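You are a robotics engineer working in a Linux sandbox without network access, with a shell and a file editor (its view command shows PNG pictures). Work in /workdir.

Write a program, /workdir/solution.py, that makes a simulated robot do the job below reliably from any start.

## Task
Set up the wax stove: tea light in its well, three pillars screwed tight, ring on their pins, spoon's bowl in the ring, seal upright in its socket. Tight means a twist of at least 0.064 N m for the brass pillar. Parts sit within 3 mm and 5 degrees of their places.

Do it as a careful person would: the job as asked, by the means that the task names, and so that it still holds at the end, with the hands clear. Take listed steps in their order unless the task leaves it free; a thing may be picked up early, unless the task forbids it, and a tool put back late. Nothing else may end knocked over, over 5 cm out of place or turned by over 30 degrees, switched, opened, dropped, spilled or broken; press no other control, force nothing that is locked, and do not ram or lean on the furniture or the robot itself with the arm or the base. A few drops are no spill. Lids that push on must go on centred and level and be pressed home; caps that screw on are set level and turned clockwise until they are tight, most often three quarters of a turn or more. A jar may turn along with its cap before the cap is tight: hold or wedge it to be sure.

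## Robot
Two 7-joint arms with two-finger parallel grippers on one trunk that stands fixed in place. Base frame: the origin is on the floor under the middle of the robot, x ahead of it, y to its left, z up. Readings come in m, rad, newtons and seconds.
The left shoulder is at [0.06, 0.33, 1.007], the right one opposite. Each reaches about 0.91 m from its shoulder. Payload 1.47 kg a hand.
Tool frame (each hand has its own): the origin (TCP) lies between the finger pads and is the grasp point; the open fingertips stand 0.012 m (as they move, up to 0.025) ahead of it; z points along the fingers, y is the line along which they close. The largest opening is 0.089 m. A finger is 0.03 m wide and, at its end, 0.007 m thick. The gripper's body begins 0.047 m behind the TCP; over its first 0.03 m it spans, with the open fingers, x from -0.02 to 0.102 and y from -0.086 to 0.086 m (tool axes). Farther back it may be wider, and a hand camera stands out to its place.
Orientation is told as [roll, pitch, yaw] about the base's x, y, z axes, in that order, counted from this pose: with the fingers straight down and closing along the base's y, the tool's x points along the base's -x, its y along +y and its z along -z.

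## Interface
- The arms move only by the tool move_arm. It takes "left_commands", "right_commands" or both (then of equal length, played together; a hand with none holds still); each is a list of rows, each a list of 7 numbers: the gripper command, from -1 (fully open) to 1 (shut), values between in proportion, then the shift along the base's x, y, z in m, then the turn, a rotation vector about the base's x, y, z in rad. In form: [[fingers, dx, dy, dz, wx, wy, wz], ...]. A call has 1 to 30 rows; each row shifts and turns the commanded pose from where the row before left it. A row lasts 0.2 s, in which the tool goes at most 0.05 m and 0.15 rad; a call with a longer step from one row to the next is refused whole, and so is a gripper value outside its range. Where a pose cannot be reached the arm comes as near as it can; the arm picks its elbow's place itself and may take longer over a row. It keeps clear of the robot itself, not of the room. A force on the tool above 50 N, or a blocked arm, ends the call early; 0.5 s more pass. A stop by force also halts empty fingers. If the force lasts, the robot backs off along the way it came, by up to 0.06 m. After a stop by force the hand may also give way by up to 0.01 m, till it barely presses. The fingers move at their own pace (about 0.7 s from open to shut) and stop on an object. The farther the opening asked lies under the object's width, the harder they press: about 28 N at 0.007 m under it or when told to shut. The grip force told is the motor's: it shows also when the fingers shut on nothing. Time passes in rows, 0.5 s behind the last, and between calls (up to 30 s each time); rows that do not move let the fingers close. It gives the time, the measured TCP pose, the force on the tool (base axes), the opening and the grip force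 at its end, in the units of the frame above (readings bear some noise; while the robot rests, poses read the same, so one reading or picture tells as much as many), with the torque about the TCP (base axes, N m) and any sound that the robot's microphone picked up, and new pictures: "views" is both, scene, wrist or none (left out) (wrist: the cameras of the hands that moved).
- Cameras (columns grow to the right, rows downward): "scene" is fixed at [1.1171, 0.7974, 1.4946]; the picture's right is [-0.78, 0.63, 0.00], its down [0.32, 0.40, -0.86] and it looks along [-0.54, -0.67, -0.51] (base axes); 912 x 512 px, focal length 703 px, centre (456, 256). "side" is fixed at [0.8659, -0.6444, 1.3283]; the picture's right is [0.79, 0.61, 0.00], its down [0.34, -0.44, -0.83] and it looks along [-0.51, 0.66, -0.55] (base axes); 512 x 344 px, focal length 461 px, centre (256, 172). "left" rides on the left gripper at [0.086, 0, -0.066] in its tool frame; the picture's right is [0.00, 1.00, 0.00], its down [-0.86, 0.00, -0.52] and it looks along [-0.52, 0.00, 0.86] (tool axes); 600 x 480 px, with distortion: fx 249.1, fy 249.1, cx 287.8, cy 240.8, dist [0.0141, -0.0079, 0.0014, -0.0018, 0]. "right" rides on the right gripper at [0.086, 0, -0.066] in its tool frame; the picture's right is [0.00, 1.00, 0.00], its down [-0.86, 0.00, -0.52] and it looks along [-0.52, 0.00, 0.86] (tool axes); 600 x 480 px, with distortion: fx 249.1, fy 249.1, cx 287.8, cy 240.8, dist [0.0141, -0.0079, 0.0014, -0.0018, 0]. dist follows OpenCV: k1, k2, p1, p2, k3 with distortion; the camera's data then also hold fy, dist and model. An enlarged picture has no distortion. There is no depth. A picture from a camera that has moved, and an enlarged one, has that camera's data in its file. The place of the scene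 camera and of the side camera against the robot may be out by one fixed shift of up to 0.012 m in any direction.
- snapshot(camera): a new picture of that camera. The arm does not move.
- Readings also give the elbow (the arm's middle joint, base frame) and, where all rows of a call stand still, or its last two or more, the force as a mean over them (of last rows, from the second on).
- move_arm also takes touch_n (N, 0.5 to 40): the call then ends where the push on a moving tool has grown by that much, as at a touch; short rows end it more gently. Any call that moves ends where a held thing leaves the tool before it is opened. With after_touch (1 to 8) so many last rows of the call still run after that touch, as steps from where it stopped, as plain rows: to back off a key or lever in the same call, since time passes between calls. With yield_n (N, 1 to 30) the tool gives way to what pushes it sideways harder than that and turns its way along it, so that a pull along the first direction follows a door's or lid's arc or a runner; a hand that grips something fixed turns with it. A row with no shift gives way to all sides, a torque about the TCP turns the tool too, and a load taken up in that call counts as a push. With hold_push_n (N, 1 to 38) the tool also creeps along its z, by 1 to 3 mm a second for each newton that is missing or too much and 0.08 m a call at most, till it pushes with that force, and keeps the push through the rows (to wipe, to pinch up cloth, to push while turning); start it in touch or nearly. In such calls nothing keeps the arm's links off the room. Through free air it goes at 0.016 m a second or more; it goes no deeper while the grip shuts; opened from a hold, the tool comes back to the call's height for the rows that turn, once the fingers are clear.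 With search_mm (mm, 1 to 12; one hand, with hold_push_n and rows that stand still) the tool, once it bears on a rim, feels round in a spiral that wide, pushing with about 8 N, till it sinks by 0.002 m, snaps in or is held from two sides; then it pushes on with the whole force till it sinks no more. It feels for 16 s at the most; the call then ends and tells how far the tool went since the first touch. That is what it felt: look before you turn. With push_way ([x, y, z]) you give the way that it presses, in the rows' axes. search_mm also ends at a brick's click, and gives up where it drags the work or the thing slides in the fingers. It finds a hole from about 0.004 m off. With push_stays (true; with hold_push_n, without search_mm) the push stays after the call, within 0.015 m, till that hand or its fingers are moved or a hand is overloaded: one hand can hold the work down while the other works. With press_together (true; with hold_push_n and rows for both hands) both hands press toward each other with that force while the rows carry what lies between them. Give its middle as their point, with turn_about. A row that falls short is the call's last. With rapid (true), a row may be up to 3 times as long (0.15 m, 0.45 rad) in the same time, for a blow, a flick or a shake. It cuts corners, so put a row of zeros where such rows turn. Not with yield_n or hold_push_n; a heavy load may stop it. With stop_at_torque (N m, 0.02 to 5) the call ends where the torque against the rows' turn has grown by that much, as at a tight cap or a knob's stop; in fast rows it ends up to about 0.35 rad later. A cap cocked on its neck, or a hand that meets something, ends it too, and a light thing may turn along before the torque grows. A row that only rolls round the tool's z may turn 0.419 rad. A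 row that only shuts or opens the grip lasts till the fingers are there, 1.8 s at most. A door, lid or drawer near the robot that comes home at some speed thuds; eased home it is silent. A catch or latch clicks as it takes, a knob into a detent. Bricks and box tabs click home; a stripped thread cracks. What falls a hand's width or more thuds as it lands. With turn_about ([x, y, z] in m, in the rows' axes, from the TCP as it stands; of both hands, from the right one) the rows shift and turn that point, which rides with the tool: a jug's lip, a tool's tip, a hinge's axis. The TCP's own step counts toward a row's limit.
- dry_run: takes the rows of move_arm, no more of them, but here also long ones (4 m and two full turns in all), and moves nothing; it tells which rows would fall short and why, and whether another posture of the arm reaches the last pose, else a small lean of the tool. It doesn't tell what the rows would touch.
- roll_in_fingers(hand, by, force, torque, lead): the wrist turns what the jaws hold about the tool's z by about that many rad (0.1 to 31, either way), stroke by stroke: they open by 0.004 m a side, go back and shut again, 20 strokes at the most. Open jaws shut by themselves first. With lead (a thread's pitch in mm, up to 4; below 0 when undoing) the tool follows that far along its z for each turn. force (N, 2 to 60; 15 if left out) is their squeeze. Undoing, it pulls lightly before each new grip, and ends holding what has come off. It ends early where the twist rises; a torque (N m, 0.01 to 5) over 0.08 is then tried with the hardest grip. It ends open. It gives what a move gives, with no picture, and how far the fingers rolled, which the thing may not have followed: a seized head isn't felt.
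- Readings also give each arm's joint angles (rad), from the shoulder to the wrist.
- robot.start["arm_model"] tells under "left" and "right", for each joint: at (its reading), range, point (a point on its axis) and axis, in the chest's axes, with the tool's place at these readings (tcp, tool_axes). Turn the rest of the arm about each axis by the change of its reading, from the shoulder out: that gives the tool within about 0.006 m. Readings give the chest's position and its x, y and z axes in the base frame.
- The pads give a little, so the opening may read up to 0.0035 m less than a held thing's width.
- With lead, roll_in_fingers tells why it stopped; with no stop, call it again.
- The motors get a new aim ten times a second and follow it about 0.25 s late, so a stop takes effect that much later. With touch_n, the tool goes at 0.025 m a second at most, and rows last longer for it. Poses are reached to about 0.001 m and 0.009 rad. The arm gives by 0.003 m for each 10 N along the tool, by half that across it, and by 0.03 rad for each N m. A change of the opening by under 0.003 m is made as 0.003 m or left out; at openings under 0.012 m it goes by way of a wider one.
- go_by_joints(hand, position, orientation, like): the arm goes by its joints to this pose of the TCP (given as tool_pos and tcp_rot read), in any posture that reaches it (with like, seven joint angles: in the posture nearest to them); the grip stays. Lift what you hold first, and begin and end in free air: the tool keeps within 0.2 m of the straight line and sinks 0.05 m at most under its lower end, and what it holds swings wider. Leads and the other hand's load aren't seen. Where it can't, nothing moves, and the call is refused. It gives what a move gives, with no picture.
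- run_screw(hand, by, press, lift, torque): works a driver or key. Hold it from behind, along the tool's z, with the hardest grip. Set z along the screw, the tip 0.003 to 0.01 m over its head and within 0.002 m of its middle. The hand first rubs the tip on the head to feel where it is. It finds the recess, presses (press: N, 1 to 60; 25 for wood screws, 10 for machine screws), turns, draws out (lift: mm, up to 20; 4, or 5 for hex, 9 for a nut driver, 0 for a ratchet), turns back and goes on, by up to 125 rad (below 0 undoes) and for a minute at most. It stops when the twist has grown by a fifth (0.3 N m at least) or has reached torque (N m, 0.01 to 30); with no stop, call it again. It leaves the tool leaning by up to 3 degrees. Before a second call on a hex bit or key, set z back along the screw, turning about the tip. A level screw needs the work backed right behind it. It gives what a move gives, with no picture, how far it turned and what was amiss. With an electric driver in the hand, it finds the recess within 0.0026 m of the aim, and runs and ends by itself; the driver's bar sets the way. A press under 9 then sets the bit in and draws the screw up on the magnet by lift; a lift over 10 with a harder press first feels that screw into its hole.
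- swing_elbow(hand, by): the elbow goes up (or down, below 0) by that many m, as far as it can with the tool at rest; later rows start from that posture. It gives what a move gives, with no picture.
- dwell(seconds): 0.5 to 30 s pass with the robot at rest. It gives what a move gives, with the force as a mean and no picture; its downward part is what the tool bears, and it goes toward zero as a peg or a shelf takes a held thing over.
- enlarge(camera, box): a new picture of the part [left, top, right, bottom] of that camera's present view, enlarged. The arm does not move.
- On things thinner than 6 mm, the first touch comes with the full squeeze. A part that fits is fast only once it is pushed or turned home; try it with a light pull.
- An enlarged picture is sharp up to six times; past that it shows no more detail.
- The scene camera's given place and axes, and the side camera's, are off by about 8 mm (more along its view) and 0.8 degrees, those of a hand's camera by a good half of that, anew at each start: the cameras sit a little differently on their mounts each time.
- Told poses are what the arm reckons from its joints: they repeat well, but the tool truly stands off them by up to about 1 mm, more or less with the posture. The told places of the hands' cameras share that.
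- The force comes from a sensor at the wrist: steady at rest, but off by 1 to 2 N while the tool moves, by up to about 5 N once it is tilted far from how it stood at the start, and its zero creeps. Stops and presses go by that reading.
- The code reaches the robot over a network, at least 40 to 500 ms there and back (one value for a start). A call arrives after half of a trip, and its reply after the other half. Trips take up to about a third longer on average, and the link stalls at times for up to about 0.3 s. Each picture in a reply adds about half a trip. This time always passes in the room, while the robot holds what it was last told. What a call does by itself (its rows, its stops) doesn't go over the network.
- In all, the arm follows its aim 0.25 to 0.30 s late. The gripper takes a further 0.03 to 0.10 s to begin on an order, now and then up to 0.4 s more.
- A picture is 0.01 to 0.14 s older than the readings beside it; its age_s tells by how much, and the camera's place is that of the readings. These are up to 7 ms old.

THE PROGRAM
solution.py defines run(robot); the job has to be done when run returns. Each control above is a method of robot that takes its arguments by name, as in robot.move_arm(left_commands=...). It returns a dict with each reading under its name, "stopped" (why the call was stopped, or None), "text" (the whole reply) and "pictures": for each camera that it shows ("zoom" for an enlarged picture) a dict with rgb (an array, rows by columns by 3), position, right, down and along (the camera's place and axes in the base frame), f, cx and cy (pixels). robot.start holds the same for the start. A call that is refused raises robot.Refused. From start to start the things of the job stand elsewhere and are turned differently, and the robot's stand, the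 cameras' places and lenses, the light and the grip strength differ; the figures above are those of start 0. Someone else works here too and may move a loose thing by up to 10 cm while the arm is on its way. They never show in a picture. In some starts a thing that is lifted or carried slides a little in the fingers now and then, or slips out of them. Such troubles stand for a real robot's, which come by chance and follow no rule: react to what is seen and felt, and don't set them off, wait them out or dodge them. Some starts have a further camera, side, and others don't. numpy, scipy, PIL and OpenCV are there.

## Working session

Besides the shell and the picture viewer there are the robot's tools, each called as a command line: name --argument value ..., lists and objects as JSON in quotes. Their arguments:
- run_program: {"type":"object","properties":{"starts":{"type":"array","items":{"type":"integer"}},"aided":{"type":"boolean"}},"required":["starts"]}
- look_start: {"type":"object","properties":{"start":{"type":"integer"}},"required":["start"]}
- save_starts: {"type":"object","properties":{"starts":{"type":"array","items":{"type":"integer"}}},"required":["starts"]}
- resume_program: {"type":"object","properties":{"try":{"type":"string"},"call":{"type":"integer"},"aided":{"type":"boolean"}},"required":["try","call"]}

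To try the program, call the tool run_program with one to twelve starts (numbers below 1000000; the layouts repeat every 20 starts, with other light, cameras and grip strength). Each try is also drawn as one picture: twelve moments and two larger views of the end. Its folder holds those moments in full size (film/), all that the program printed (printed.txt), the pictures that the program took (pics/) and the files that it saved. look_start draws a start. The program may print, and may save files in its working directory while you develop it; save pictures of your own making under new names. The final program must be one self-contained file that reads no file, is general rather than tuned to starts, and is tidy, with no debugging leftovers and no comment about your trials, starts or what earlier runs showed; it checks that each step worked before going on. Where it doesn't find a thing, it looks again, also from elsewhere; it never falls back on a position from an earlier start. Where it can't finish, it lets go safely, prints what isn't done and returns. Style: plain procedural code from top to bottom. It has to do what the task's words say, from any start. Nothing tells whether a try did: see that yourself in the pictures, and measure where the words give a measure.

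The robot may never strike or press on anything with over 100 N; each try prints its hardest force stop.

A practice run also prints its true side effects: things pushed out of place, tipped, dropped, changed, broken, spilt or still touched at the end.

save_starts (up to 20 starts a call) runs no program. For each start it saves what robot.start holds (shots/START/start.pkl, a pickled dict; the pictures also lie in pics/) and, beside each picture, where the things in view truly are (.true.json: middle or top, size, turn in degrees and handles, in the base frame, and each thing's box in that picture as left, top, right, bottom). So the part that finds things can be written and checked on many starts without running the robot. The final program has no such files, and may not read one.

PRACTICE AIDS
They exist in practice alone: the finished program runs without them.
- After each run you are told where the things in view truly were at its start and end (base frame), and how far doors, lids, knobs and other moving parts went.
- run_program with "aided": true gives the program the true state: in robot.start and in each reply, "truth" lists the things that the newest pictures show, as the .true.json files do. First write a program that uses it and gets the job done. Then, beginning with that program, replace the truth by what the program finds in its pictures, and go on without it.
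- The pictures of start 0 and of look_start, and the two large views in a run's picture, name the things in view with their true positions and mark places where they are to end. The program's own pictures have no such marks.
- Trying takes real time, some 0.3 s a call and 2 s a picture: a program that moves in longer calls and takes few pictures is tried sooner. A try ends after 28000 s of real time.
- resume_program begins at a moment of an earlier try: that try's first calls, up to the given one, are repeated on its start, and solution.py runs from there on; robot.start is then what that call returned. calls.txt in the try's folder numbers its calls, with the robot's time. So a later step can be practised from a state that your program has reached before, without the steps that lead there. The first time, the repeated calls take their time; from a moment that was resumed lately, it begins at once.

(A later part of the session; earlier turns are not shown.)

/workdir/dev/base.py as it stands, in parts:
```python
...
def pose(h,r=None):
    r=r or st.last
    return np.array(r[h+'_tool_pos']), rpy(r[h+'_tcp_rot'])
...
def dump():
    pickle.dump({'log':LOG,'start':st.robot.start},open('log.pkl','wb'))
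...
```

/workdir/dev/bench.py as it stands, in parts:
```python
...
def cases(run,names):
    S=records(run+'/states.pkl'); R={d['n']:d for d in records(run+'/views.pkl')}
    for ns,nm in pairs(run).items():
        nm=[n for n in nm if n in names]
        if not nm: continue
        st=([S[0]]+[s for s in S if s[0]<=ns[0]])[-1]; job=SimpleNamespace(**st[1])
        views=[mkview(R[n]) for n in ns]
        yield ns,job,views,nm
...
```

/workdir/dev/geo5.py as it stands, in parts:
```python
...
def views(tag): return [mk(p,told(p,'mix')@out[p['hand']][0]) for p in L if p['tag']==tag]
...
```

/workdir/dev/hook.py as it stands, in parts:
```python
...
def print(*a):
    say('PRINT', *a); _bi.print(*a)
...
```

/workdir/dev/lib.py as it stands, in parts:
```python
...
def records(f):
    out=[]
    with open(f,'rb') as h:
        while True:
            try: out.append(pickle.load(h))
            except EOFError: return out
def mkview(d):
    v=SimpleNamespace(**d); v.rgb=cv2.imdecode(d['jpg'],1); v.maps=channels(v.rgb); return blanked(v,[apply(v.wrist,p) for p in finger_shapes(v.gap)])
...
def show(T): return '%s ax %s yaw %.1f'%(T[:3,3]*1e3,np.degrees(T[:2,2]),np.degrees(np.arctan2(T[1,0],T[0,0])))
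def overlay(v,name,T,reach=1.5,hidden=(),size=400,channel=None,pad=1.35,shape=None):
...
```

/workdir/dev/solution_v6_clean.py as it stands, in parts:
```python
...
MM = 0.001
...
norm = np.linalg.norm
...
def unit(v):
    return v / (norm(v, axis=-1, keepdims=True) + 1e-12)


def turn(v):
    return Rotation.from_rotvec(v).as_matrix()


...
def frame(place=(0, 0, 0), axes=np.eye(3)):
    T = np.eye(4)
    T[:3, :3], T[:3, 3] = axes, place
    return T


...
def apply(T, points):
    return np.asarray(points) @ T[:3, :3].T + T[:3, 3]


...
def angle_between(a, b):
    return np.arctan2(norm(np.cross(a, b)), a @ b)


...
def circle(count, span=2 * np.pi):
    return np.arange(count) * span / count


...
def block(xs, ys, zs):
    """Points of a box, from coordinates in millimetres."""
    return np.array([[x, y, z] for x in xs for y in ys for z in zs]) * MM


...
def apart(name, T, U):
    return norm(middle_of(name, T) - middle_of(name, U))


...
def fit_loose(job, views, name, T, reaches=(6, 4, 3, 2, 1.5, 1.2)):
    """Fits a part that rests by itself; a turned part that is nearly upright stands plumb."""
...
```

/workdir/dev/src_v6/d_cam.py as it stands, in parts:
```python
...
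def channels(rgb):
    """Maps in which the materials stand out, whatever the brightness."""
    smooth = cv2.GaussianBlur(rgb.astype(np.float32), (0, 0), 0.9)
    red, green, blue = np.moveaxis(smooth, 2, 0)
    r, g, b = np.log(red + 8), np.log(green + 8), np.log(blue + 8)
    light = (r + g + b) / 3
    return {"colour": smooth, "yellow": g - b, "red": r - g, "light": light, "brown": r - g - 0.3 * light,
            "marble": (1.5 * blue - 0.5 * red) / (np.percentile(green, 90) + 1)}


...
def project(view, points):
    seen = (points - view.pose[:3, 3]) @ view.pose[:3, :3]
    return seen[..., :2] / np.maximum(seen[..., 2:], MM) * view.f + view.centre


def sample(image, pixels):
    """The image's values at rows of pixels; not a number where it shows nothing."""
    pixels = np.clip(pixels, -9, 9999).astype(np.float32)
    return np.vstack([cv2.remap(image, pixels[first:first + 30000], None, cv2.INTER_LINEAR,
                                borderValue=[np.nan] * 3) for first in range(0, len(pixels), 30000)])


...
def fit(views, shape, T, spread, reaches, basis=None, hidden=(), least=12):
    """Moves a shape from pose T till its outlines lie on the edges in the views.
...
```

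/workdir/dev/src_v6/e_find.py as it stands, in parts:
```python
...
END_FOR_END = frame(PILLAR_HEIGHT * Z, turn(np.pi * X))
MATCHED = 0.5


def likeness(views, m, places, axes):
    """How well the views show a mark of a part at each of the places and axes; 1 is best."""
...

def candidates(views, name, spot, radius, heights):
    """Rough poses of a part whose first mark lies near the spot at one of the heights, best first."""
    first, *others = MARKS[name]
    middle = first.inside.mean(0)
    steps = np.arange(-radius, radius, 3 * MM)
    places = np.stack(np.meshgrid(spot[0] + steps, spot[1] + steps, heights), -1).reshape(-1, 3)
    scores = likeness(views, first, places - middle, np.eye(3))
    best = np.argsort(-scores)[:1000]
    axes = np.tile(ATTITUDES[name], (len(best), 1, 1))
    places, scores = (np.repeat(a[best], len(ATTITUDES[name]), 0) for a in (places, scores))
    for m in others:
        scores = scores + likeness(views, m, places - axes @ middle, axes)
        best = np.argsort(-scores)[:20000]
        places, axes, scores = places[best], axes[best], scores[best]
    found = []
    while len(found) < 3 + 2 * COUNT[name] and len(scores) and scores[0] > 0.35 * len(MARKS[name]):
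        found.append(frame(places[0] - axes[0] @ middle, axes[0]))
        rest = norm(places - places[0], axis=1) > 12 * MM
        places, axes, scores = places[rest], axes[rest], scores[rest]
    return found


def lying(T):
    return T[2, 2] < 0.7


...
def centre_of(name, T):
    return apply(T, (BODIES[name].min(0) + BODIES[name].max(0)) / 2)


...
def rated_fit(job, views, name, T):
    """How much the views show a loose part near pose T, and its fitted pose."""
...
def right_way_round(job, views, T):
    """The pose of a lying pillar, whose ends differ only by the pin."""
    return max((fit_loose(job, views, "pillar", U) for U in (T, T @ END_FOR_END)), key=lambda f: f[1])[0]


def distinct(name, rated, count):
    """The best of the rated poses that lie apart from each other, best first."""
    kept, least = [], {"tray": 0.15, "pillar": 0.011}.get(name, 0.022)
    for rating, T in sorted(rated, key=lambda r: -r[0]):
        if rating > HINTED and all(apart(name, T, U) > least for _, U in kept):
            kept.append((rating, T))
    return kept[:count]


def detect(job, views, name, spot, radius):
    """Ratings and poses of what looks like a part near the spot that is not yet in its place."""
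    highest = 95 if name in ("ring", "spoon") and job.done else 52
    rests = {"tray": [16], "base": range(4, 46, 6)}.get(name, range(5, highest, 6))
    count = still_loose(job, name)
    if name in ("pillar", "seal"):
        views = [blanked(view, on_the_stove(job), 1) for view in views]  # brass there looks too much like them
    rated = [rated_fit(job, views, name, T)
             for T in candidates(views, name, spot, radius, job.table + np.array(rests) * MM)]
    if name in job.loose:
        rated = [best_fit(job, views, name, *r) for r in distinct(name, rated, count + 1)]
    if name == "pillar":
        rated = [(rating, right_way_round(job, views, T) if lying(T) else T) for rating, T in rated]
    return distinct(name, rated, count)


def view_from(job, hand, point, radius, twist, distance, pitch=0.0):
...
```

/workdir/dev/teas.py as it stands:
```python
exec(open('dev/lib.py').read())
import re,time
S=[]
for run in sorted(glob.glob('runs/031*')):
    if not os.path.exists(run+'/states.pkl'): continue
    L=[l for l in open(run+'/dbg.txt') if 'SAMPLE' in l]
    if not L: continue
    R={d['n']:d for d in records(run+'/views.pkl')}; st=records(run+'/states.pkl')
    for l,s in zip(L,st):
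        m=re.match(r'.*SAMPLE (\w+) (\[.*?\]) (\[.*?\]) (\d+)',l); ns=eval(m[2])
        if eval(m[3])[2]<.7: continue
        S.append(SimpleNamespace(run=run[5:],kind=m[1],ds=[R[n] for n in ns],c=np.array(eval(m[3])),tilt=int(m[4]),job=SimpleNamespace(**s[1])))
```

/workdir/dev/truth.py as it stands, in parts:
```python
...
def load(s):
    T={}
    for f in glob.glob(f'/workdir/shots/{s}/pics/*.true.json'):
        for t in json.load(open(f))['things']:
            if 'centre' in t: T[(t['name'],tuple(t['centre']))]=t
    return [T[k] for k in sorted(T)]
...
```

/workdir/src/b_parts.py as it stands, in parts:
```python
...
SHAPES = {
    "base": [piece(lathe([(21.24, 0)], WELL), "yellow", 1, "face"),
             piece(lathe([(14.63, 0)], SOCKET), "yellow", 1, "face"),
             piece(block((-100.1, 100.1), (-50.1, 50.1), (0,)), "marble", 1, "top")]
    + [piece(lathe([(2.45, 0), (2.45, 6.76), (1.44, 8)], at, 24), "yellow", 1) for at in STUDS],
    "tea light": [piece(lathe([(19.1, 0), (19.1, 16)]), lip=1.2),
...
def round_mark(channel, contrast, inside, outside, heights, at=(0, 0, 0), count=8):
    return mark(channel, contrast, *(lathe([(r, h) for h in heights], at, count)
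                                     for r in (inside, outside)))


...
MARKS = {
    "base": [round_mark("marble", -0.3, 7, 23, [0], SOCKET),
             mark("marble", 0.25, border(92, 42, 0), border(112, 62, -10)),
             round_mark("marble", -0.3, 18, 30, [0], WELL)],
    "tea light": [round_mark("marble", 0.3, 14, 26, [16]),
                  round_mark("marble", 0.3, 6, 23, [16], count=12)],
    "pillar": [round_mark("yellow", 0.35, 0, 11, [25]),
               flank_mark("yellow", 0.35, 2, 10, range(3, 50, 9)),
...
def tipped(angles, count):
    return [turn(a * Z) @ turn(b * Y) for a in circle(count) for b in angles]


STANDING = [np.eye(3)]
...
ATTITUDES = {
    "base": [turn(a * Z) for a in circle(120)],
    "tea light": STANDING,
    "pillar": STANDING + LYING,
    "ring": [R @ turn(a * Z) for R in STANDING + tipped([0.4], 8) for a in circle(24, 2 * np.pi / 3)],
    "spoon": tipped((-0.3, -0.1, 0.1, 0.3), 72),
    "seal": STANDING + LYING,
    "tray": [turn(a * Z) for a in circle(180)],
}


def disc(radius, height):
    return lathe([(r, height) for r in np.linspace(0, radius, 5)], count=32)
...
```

```bash
cd /workdir && python3 - <<'E'
import re
def sub(f,a,b):
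    s=open(f).read(); assert s.count(a)==1,(f,a,s.count(a)); open(f,'w').write(s.replace(a,b))
sub('src/d_cam.py','''            "marble": (1.5 * blue - 0.5 * red) / (np.percentile(green, 90) + 1)}''',
'''            "marble": (1.5 * blue - 0.5 * red) / (np.percentile(green, 90) + 1),
            "edge": cv2.morphologyEx(light, cv2.MORPH_GRADIENT, np.ones((5, 5)))}''')
sub('src/b_parts.py','''                  round_mark("marble", 0.3, 6, 23, [16], count=12)],''',
'''                  round_mark("marble", 0.3, 6, 23, [16], count=12),
                  round_mark("edge", 0.15, 18.7, 11, [16], count=12)],''')
sub('src/b_parts.py','''    "tray": [turn(a * Z) for a in circle(180)],
}
''','''    "tray": [turn(a * Z) for a in circle(180)],
}
# How a round part that fell may lean against something.
PROPPED = {"tea light": tipped((0.35, 0.7), 10), "ring": tipped((0.8, 1.25), 12)}
''')
sub('src/e_find.py','''def candidates(views, name, spot, radius, heights):
    """Rough poses of a part whose first mark lies near the spot at one of the heights, best first."""
    first, *others = MARKS[name]
    middle = first.inside.mean(0)
''','''def candidates(views, name, spot, radius, heights, tilts):
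    """Rough poses of a part whose first mark lies near the spot at one of the heights and tilts."""
    first, *others = MARKS[name]
    middle, attitudes = first.inside.mean(0), np.array(ATTITUDES[name])
''')
sub('src/e_find.py','''    scores = likeness(views, first, places - middle, np.eye(3))
    best = np.argsort(-scores)[:1000]
    axes = np.tile(ATTITUDES[name], (len(best), 1, 1))
    places, scores = (np.repeat(a[best], len(ATTITUDES[name]), 0) for a in (places, scores))
''','''    scores = np.array([likeness(views, first, places - tilt @ middle, tilt) for tilt in tilts])
    tilt, place = np.unravel_index(np.argsort(-scores, None)[:1000], scores.shape)
    axes = (np.array(tilts)[tilt, None] @ attitudes).reshape(-1, 3, 3)
    places, scores = (np.repeat(a, len(attitudes), 0) for a in (places[place], scores[tilt, place]))
''')
sub('src/e_find.py','''    rated = [rated_fit(job, views, name, T)
             for T in candidates(views, name, spot, radius, job.table + np.array(rests) * MM)]
''','''    rated = [rated_fit(job, views, name, T)
             for tilts in ([STANDING, PROPPED[name]] if job.setbacks and name in PROPPED else [STANDING])
             for T in candidates(views, name, spot, radius, job.table + np.array(rests) * MM, tilts)]
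''')
sub('src/e_find.py','''        rated = [(rating, right_way_round(job, views, T) if lying(T) else T) for rating, T in rated]
''','''        rated = [(rating, right_way_round(job, views, T) if lying(T) else T) for rating, T in rated]
    if name == "tea light":
        rated = [(rating, T if shows_wick(views, T) else T @ TOP_FOR_BOTTOM) for rating, T in rated]
''')
sub('src/e_find.py','''def distinct(name, rated, count):''','''def shows_wick(views, T):
    """Whether there is a dark spot amid the top of a tea light at pose T; its bottom is plain."""
    spots = apply(T, block(np.arange(-5, 5, 0.4), np.arange(-5, 5, 0.4), [16]))
    lights = [sample(view.maps["light"], project(view, spots)[None]) for view in views]
    return not all(np.median(light) - np.percentile(light, 1) < 0.11 for light in lights)


def distinct(name, rated, count):''')
sub('src/e_find.py','''MATCHED = 0.5
''','''TOP_FOR_BOTTOM = frame(16 * MM * Z, turn(np.pi * X))
MATCHED = 0.5
''')
E
cat > /tmp/a.py <<'E'
exec(open('dev/teas.py').read())
import multiprocessing as mp
cv2.setNumThreads(1)
def one(i):
    s=S[i]; s.job.setbacks=1
    vs=[mkview(d) for d in s.ds]; o=[]; t=time.process_time()
    for v2,rad,c in ((vs[:2],.16,s.c),(vs[2:4],.055,s.c),(vs[4:],.16,s.c+[.03,-.02,0])):
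        F=detect(s.job,v2,'tea light',c+[.002,.001,0],rad)
        o.append(' '.join('r%.2f e%4.1f t%3.0f'%(r,norm(centre_of('tea light',T)-s.c)*1e3,np.degrees(angle_between(T[:3,2],Z))) for r,T in F))
    return '%2d %s %-6s %3d %s %.1fs'%(i,s.run,s.kind,s.tilt,o,time.process_time()-t)
with mp.Pool(2) as p: print('\n'.join(p.map(one,range(len(S)),1)))
E
time python3 /tmp/a.py
```

```text
 0 031_start140 slab     1 ['r0.53 e 4.0 t  9', 'r0.48 e 0.6 t  5', 'r0.30 e19.2 t 44'] 10.9s
 1 031_start140 studs    1 ['r0.68 e 2.2 t  7', 'r0.60 e 1.1 t  3', 'r0.70 e 2.1 t  8'] 11.3s
 2 031_start140 edge     3 ['r0.72 e 4.8 t  5', '', 'r0.20 e113.5 t 37'] 9.9s
 3 031_start141 slab     0 ['r0.65 e 2.6 t 10', 'r0.59 e 1.5 t  1', 'r0.60 e 1.5 t  9'] 9.6s
 4 031_start141 edge    90 ['r0.21 e62.7 t180', '', 'r0.23 e58.9 t134'] 9.3s
 5 031_start142 studs   14 ['r0.57 e 2.4 t 16', 'r0.62 e 0.7 t 14', 'r0.57 e 0.9 t 12'] 12.9s
 6 031_start142 tumble 147 ['r0.85 e 1.5 t145', 'r0.72 e 0.9 t147', 'r0.76 e 1.2 t147'] 9.7s
 7 031_start143 slab    43 ['r0.57 e 2.2 t 48', 'r0.65 e 1.0 t 43', 'r0.62 e 1.4 t 48'] 11.9s
 8 031_start144 slab     0 ['r0.57 e 2.5 t  5', 'r0.51 e 1.5 t  1', 'r0.39 e 3.0 t  0'] 11.1s
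 9 031_start144 studs   22 ['r0.47 e 3.2 t 21', 'r0.58 e 1.4 t 22', ''] 13.1s
10 031_start144 edge   180 ['r0.80 e 1.5 t177', 'r0.76 e 2.1 t180', 'r0.80 e 2.0 t180'] 10.0s
11 031_start145 slab     0 ['r0.55 e 2.3 t  6', 'r0.55 e 2.5 t  1', 'r0.39 e 1.6 t  5'] 12.2s
12 031_start145 edge   180 ['r0.75 e 2.1 t180', 'r0.74 e 2.1 t180', 'r0.66 e 2.5 t180'] 9.4s
13 031_start146 studs   31 ['r0.57 e 0.7 t 32', 'r0.64 e 1.5 t 31', 'r0.28 e 3.9 t  5'] 11.0s
14 031_start147 slab     0 ['r0.50 e 4.9 t 13', 'r0.57 e 0.9 t  0', 'r0.48 e 3.5 t  0'] 10.6s
15 031_start148 slab     1 ['r0.57 e 3.6 t  7', 'r0.55 e 0.1 t  0', ''] 10.0s
16 031_start148 studs    1 ['r0.60 e 1.3 t  5', 'r0.52 e 0.7 t  1', 'r0.57 e 2.6 t  5'] 9.9s
17 031_start148 edge   180 ['r0.67 e 1.6 t173', 'r0.77 e 1.4 t180', 'r0.61 e 1.4 t177'] 6.5s
18 031_start149 slab     2 ['r0.54 e 3.8 t  5', 'r0.43 e 0.6 t  1', ''] 6.6s
19 031_start149 edge   180 ['r0.64 e 1.4 t180', 'r0.68 e 1.3 t180', 'r0.59 e 1.2 t180'] 7.0s
20 031_start150 studs    0 ['r0.71 e 2.0 t  7', 'r0.59 e 1.1 t  1', 'r0.37 e 4.4 t 26'] 7.0s
21 031_start150 tumble 139 ['r0.64 e 1.3 t140', 'r0.55 e 1.3 t140', 'r0.58 e 1.9 t141'] 6.9s
22 031_start151 slab     0 ['r0.63 e 4.0 t  7', 'r0.49 e 0.6 t  1', 'r0.48 e 1.7 t  7'] 6.7s
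23 031_start151 tumble   0 ['r0.62 e 0.8 t  6', 'r0.73 e 1.3 t  1', 'r0.64 e 0.4 t  5'] 6.6s
24 031_start151 tumble   0 ['r0.60 e 1.4 t  7', 'r0.59 e 0.6 t  2', 'r0.57 e 0.7 t  7'] 6.7s
real	2m2.349s
user	3m47.788s
sys	0m13.022s
```

```bash
cd /workdir && cat > /tmp/a.py <<'E'
exec(open('dev/teas.py').read())
import multiprocessing as mp
cv2.setNumThreads(1)
def one(i):
    s=S[i]; s.job.setbacks=1; vs=[mkview(d) for d in s.ds]
    F=detect(s.job,vs[2:4],'tea light',s.c,.02)
    return F[0][1] if F else None
with mp.Pool(2) as p: P=p.map(one,range(len(S)),1)
pickle.dump(P,open('/tmp/teaP.pkl','wb'))
ims=[]
for i,(s,T) in enumerate(zip(S,P)):
    if T is None: continue
    if T[2,2]<0: T=T@TOP_FOR_BOTTOM
    vs=[mkview(d) for d in s.ds]; o=[]
    for v2 in (vs[:2],vs[2:4],vs[4:]):
        U,q=fit_loose(s.job,v2,'tea light',T)
        o.append('q%.2f d%.1f %s'%(q,apart('tea light',T,U)*1e3,np.array([likeness(v2,m,U[None,:3,3],U[None,:3,:3])[0] for m in MARKS['tea light']])))
        if i in (0,9,15,18) : ims+=[overlay(v,'tea light',U,size=260,pad=1.6) for v in v2]
    print(i,s.kind,s.tilt,*o,sep='\t')
cv2.imwrite('dev/m.png',np.vstack([np.hstack(ims[i:i+6]) for i in range(0,len(ims),6)])[...,::-1])
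E
python3 /tmp/a.py
```

```text
0	slab	1	q0.54 d3.3 [0.74 0.79 0.99]	q0.65 d0.6 [0.69 0.67 0.8 ]	q0.58 d2.9 [0.46 0.47 0.98]
1	studs	1	q0.51 d2.4 [0.71 0.87 0.99]	q0.70 d0.3 [0.74 0.76 0.97]	q0.66 d2.1 [0.7 0.8 1. ]
3	slab	0	q0.64 d3.9 [0.83 0.91 0.98]	q0.68 d0.2 [0.79 0.78 0.89]	q0.64 d1.6 [0.65 0.75 0.99]
5	studs	14	q0.63 d2.6 [0.85 0.84 1.  ]	q0.78 d0.0 [0.65 0.74 0.97]	q0.69 d1.1 [0.69 0.74 0.99]
6	tumble	147	q0.86 d0.6 [0.99 0.99 0.98]	q0.77 d0.0 [0.89 0.95 0.92]	q0.80 d0.8 [0.94 0.94 1.  ]
7	slab	43	q0.58 d1.3 [0.84 0.89 1.  ]	q0.75 d0.0 [0.88 0.84 0.94]	q0.73 d0.4 [0.64 0.74 0.96]
8	slab	0	q0.64 d2.3 [0.71 0.75 0.99]	q0.67 d0.1 [0.64 0.65 0.9 ]	q0.63 d1.9 [0.46 0.4  0.98]
9	studs	22	q0.55 d1.8 [0.61 0.68 0.99]	q0.81 d0.0 [0.57 0.6  0.98]	q0.72 d0.8 [0.22 0.29 0.99]
10	edge	180	q0.77 d1.2 [1. 1. 1.]	q0.77 d0.1 [1. 1. 1.]	q0.81 d0.5 [0.93 0.99 1.  ]
11	slab	0	q0.52 d1.7 [0.79 0.92 1.  ]	q0.63 d0.1 [0.7  0.77 0.84]	q0.58 d2.6 [0.37 0.41 0.98]
12	edge	180	q0.74 d0.4 [1. 1. 1.]	q0.74 d0.0 [1.   0.99 0.93]	q0.65 d0.8 [1. 1. 1.]
13	studs	31	q0.75 d0.9 [0.71 0.78 0.96]	q0.80 d0.0 [0.67 0.7  0.96]	q0.83 d0.5 [0.54 0.64 0.99]
14	slab	0	q0.51 d2.8 [0.77 0.85 0.99]	q0.72 d0.1 [0.68 0.75 0.91]	q0.63 d2.5 [0.55 0.62 1.  ]
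15	slab	1	q0.62 d2.9 [0.78 0.82 1.  ]	q0.71 d0.1 [0.74 0.68 0.83]	q0.60 d2.6 [0.38 0.41 1.  ]
16	studs	1	q0.59 d0.5 [0.63 0.85 0.97]	q0.70 d0.0 [0.55 0.69 0.93]	q0.64 d1.7 [0.54 0.73 1.  ]
17	edge	180	q0.60 d0.6 [1. 1. 1.]	q0.76 d0.0 [1.   1.   0.94]	q0.63 d0.3 [0.95 0.95 0.87]
18	slab	2	q0.59 d3.5 [0.67 0.74 1.  ]	q0.61 d0.1 [0.61 0.58 0.79]	q0.59 d2.8 [0.4  0.37 0.97]
19	edge	180	q0.75 d0.1 [0.84 0.91 0.91]	q0.70 d0.1 [1.   1.   0.86]	q0.65 d0.3 [0.86 0.9  0.89]
20	studs	0	q0.59 d0.6 [0.85 0.9  0.97]	q0.67 d0.1 [0.82 0.85 0.88]	q0.51 d1.3 [0.54 0.59 1.  ]
21	tumble	139	q0.81 d0.2 [0.64 0.65 1.  ]	q0.73 d0.0 [0.54 0.66 0.96]	q0.81 d0.6 [0.52 0.59 1.  ]
22	slab	0	q0.59 d2.9 [0.75 0.85 1.  ]	q0.66 d0.3 [0.64 0.76 0.81]	q0.63 d1.9 [0.51 0.55 1.  ]
23	tumble	0	q0.62 d3.4 [0.9  0.91 1.  ]	q0.77 d0.1 [0.85 0.84 0.95]	q0.60 d1.2 [0.86 0.88 1.  ]
24	tumble	0	q0.61 d0.5 [0.65 0.76 0.97]	q0.67 d0.2 [0.69 0.74 0.96]	q0.55 d0.3 [0.63 0.78 0.96]
```

View /workdir/dev/m.png

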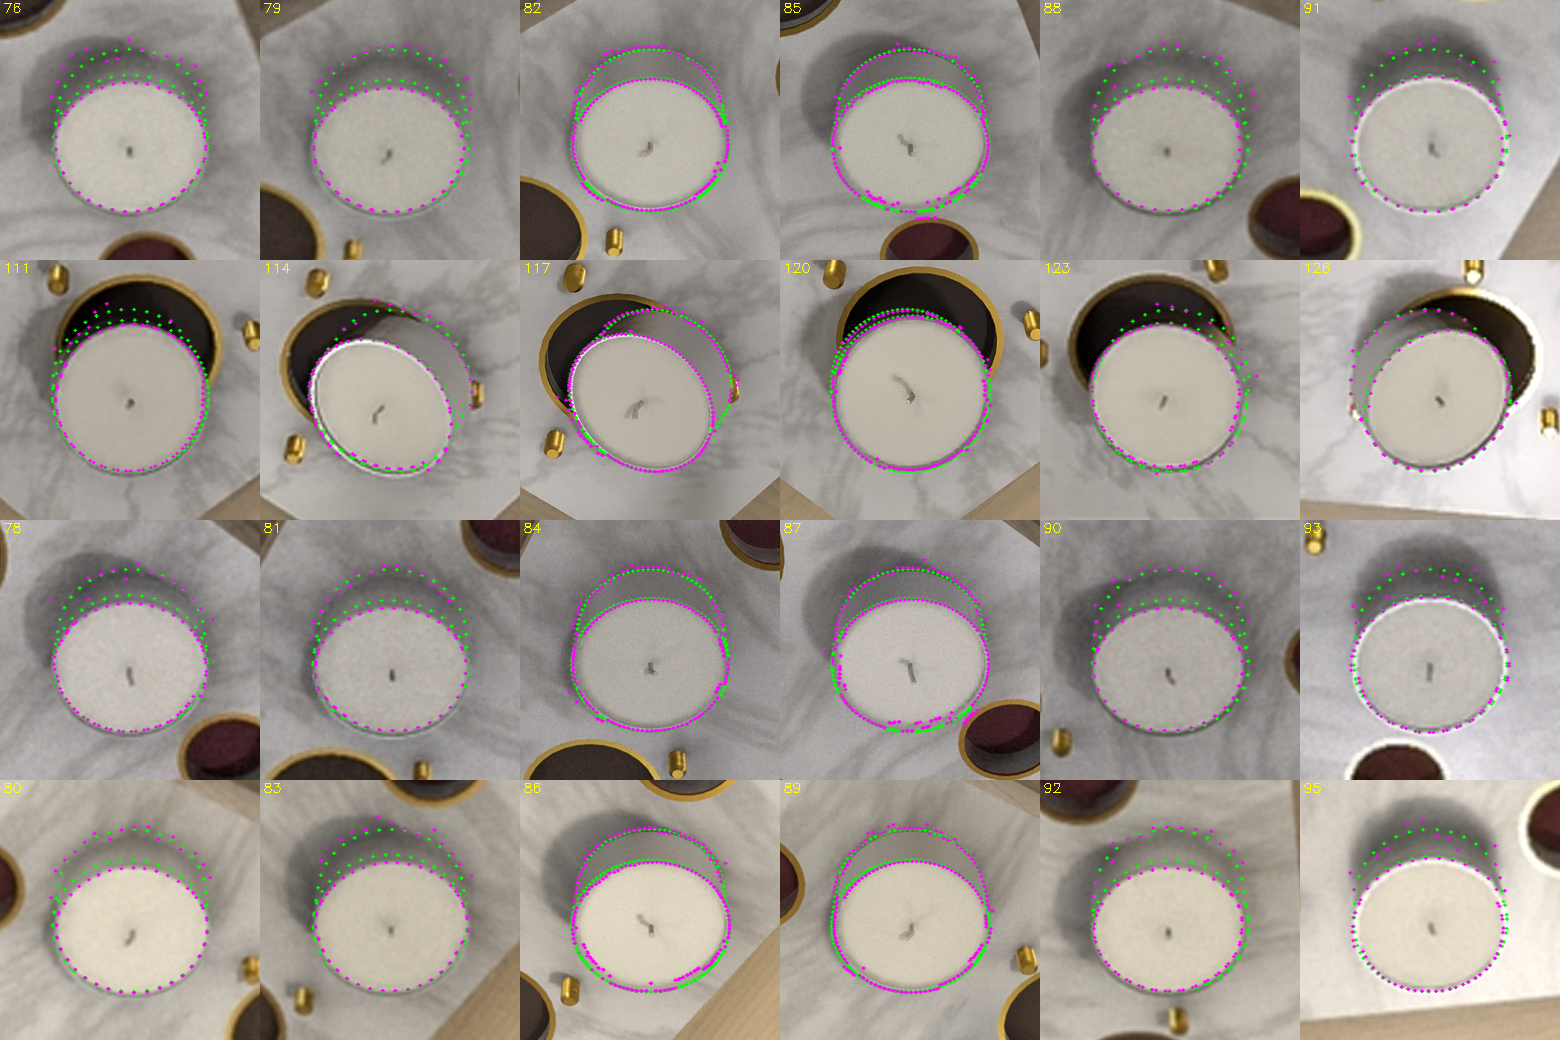

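```bash
cd /workdir && cat > dev/b4.py <<'E'
# b4.py patch... : tea light marks on dropped samples and on views with other things
exec(open('dev/teas.py').read())
import multiprocessing as mp
cv2.setNumThreads(1)
for a in sys.argv[1:]: exec(a)
C=pickle.load(open('dev/cases.pkl','rb')); rng=np.random.default_rng(1)
N=[c for c in C if c[2]=='tea light']+[C[i] for i in rng.permutation(len(C)) if C[i][6]>.1 and C[i][2]!='tea light'][:30]
def one(i):
    s=S[i]; s.job.setbacks=1; vs=[mkview(d) for d in s.ds]; o=[]
    for v2,rad,c in ((vs[:2],.16,s.c),(vs[2:4],.055,s.c),(vs[4:],.16,s.c+[.03,-.02,0])):
        F=detect(s.job,v2,'tea light',c+[.002,.001,0],rad)
        o.append([(r,norm(centre_of('tea light',T)-s.c)*1e3,np.degrees(angle_between(T[:3,2],Z))-s.tilt) for r,T in F][0] if F else (0,0,0))
    return o
def neg(i):
    run,ns,name,job,ds,spot,radius,T,near=N[i]; job.setbacks=1; job.done=[]; views=[mkview(d) for d in ds]
    tt=[t['centre'] for d in ds for t in d['truth'] or [] if t['name']=='tea light' and 'centre' in t]
    F=detect(job,views,'tea light',spot,radius)
    return [(round(float(r),2),round(min([norm(centre_of('tea light',U)-c) for c in tt],default=1)*1e3,1),round(np.degrees(angle_between(U[:3,2],Z))),run,ns,name) for r,U in F]
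I=[i for i in range(len(S)) if i not in (2,4)]
with mp.Pool(2) as p: O=np.array(p.map(one,I,1)); F=[x for o in p.map(neg,range(len(N)),1) for x in o]
for k in range(3):
    r=np.where(O[:,k,1]<8,O[:,k,0],0); print('set',k,'ratings',np.sort(r)[:8],'med %.2f'%np.median(r),'err',np.percentile(O[:,k,1],[50,90]),'tilt',np.percentile(abs(O[:,k,2]),[50,90]),'worst',[I[j] for j in np.argsort(r)[:3]])
print('true',[x[:3] for x in F if x[1]<8 and x[5]=='tea light']); print('false',*sorted([x for x in F if x[1]>=8],reverse=True)[:6],sep='\n  ')
E
python3 - <<'E'
s=open('/workdir/src/d_cam.py').read()
E
echo A; time python3 dev/b4.py 'MARKS["tea light"]=[round_mark("edge", 0.15, 18.7, 11, [16], count=12),round_mark("marble", 0.12, 14, 26, [16]),round_mark("marble", 0.12, 6, 23, [16], count=12)]'
```

```text
A
set 0 ratings [0.56 0.59 0.6  0.6  0.61 0.63 0.63 0.64] med 0.66 err [2.11 3.77] tilt [5.53 9.23] worst [9, 24, 7]
set 1 ratings [0.56 0.56 0.57 0.59 0.61 0.63 0.63 0.65] med 0.68 err [1.1  1.96] tilt [0.84 2.14] worst [0, 21, 18]
set 2 ratings [0.   0.   0.   0.42 0.45 0.46 0.46 0.52] med 0.59 err [ 1.87 13.99] tilt [ 4.95 15.64] worst [9, 15, 18]
true [(0.77, np.float64(1.8), 7), (0.78, np.float64(2.0), 2), (0.76, np.float64(0.6), 7), (0.74, np.float64(1.0), 5), (0.78, np.float64(1.8), 5), (0.76, np.float64(1.1), 4), (0.74, np.float64(2.3), 9), (0.76, np.float64(2.3), 4)]
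false
  (0.37, np.float64(55.1), 180, '016_start100', (502, 505), 'seal')
  (0.36, np.float64(533.8), 20, '016_start104', (25, 28), 'tea light')
  (0.36, np.float64(533.8), 20, '016_start104', (25, 28), 'spoon')
  (0.36, np.float64(464.5), 15, '015_start53', (26, 29), 'tea light')
  (0.36, np.float64(464.5), 15, '015_start53', (26, 29), 'pillar')
  (0.34, np.float64(571.2), 165, '016_start101', (28, 31), 'tea light')
real	5m18.797s
user	9m48.679s
sys	0m30.714s
```

```bash
cd /workdir && echo B; time python3 dev/b4.py '_ch=channels
def channels(rgb):
    m=_ch(rgb); m["plain"]=m["marble"]-m["edge"]; return m
MARKS["tea light"]=[round_mark("plain", 0.2, 11, 19.5, [16], count=12),round_mark("marble", 0.15, 14, 26, [16]),round_mark("edge", 0.15, 18.7, 11, [16], count=12)]'
```

```text
B
set 0 ratings [0.58 0.6  0.61 0.62 0.62 0.63 0.63 0.65] med 0.67 err [2.07 4.12] tilt [5.61 7.3 ] worst [9, 14, 5]
set 1 ratings [0.55 0.58 0.61 0.62 0.63 0.63 0.63 0.64] med 0.67 err [1.17 1.97] tilt [0.73 1.29] worst [18, 0, 21]
set 2 ratings [0.44 0.47 0.49 0.5  0.53 0.54 0.56 0.56] med 0.63 err [1.74 2.98] tilt [3.33 7.33] worst [18, 11, 0]
true [(0.77, np.float64(1.8), 7), (0.76, np.float64(2.0), 0), (0.76, np.float64(0.6), 7), (0.74, np.float64(1.0), 5), (0.78, np.float64(1.8), 5), (0.79, np.float64(1.0), 4), (0.75, np.float64(2.2), 5), (0.77, np.float64(2.2), 4)]
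false
  (0.64, np.float64(25.0), 0, '016_start101', (266, 269), 'spoon')
  (0.4, np.float64(146.8), 34, '016_start100', (457, 460), 'seal')
  (0.35, np.float64(55.2), 180, '016_start100', (502, 505), 'seal')
  (0.3, np.float64(489.2), 15, '015_start52', (25, 28), 'pillar')
  (0.3, np.float64(213.9), 20, '015_start62', (243, 246), 'spoon')
  (0.3, np.float64(184.7), 43, '016_start103', (210, 213), 'pillar')
real	5m44.016s
user	10m37.361s
sys	0m31.022s
```

```bash
cd /workdir && python3 - <<'E'
def sub(f,a,b):
    s=open(f).read(); assert s.count(a)==1,(f,a,s.count(a)); open(f,'w').write(s.replace(a,b))
sub('src/d_cam.py','''    return {"colour": smooth, "yellow": g - b, "red": r - g, "light": light, "brown": r - g - 0.3 * light,
            "marble": (1.5 * blue - 0.5 * red) / (np.percentile(green, 90) + 1),
            "edge": cv2.morphologyEx(light, cv2.MORPH_GRADIENT, np.ones((5, 5)))}''',
'''    marble = (1.5 * blue - 0.5 * red) / (np.percentile(green, 90) + 1)
    edge = cv2.morphologyEx(light, cv2.MORPH_GRADIENT, np.ones((5, 5)))
    return {"colour": smooth, "yellow": g - b, "red": r - g, "light": light, "brown": r - g - 0.3 * light,
            "marble": marble, "edge": edge, "wax": marble - edge}''')
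sub('src/b_parts.py','''    "tea light": [round_mark("marble", 0.3, 14, 26, [16]),
                  round_mark("marble", 0.3, 6, 23, [16], count=12),
''','''    "tea light": [round_mark("wax", 0.2, 11, 19.5, [16], count=12),
                  round_mark("marble", 0.15, 14, 26, [16]),
''')
E
cat > /tmp/a.py <<'E'
exec(open('dev/teas.py').read())
C=pickle.load(open('dev/cases.pkl','rb'))
run,ns,name,job,ds,spot,radius,T,near=[c for c in C if c[0]=='016_start101' and c[1]==(266,269)][0]
print(job.done and [n for n,_ in job.done]); job.setbacks=1; job.done=[]; views=[mkview(d) for d in ds]
F=detect(job,views,'tea light',spot,radius); ims=[overlay(v,'tea light',F[0][1],size=300,pad=2.5) for v in views]; print(show(F[0][1]))
s=S[4]; vs=[mkview(d) for d in s.ds]
# true pose of the one on its side
best=max((fit(vs,SHAPES['tea light'],frame(s.c,R)@frame(-.008*Z),[.01]*3+[.2]*3,(5,3,2,1.5,1)) for R in tipped([np.pi/2],24)),key=lambda f:f[1]); T=best[0]; print(show(T),best[1]); pickle.dump(T,open('/tmp/T4.pkl','wb'))
for v in vs:
    print('facing %.2f'%(unit(v.pose[:3,3]-T[:3,3])@T[:3,2]),[np.array([likeness([v],m,U[None,:3,3],U[None,:3,:3])[0] for m in MARKS['tea light']]) for U in (T,T@TOP_FOR_BOTTOM)],'q %.2f'%fit([v],SHAPES['tea light'],T,[1e-4]*6,(1.2,))[1])
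ims+=[overlay(v,'tea light',T,size=300,pad=1.8) for v in vs]
T=pickle.load(open('/tmp/T119.pkl','rb')); print(show(T))
R=[d for d in records('runs/026_start119/views.pkl') if 360<d['n']<400]
k=0
for d in R:
    v=mkview(d); p=project(v,T[:3,3])
    if not (30<p[0]<570 and 30<p[1]<450): continue
    print(v.n,'f %.0f facing %.2f'%(v.f,unit(v.pose[:3,3]-T[:3,3])@T[:3,2]),np.array([likeness([v],m,T[None,:3,3],T[None,:3,:3])[0] for m in MARKS['ring']]))
    if k<4: ims.append(overlay(v,'ring',T,size=300,pad=1.8)); k+=1
while len(ims)%4: ims.append(ims[0]*0)
cv2.imwrite('dev/m.png',np.vstack([np.hstack(ims[i:i+4]) for i in range(0,len(ims),4)])[...,::-1])
E
python3 /tmp/a.py
```

```text
['tea light', 'pillar', 'pillar']
[611.65  -9.8  757.99] ax [0. 0.] yaw 1.1
[549.58 -81.33 778.27] ax [41.58 39.42] yaw 134.1 0.7627118644067796
facing -0.07 [array([0.67, 0.77, 0.42]), array([-0.14,  0.1 , -0.34])] q 0.91
facing -0.38 [array([0.81, 0.71, 0.67]), array([0.66, 0.36, 0.47])] q 0.83
facing -0.41 [array([0.69, 0.6 , 0.43]), array([0.96, 0.39, 0.79])] q 0.68
facing -0.11 [array([0.71, 0.75, 0.64]), array([0.52, 0.38, 0.3 ])] q 0.77
facing -0.39 [array([0.8 , 0.65, 0.71]), array([0.63, 0.5 , 0.49])] q 0.83
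facing 0.29 [array([ 0.33, -0.39,  0.94]), array([ 0.51, -0.03,  0.42])] q 0.85
[634.42  24.91 819.34] ax [ -7.46 -53.31] yaw -156.1
364 f 456 facing 0.77 [1.   1.   0.72]
367 f 453 facing 0.09 [ 0.03 -0.78 -0.01]
372 f 402 facing 0.39 [0.86 0.83 0.01]
375 f 401 facing -0.12 [0.5  0.23 0.2 ]
379 f 396 facing 0.26 [ 0.61 -0.67  0.72]
382 f 397 facing 0.14 [ 0.26 -0.91 -0.02]
392 f 403 facing 0.40 [0.9  0.48 0.17]
395 f 403 facing 0.70 [1.   0.95 0.03]
```

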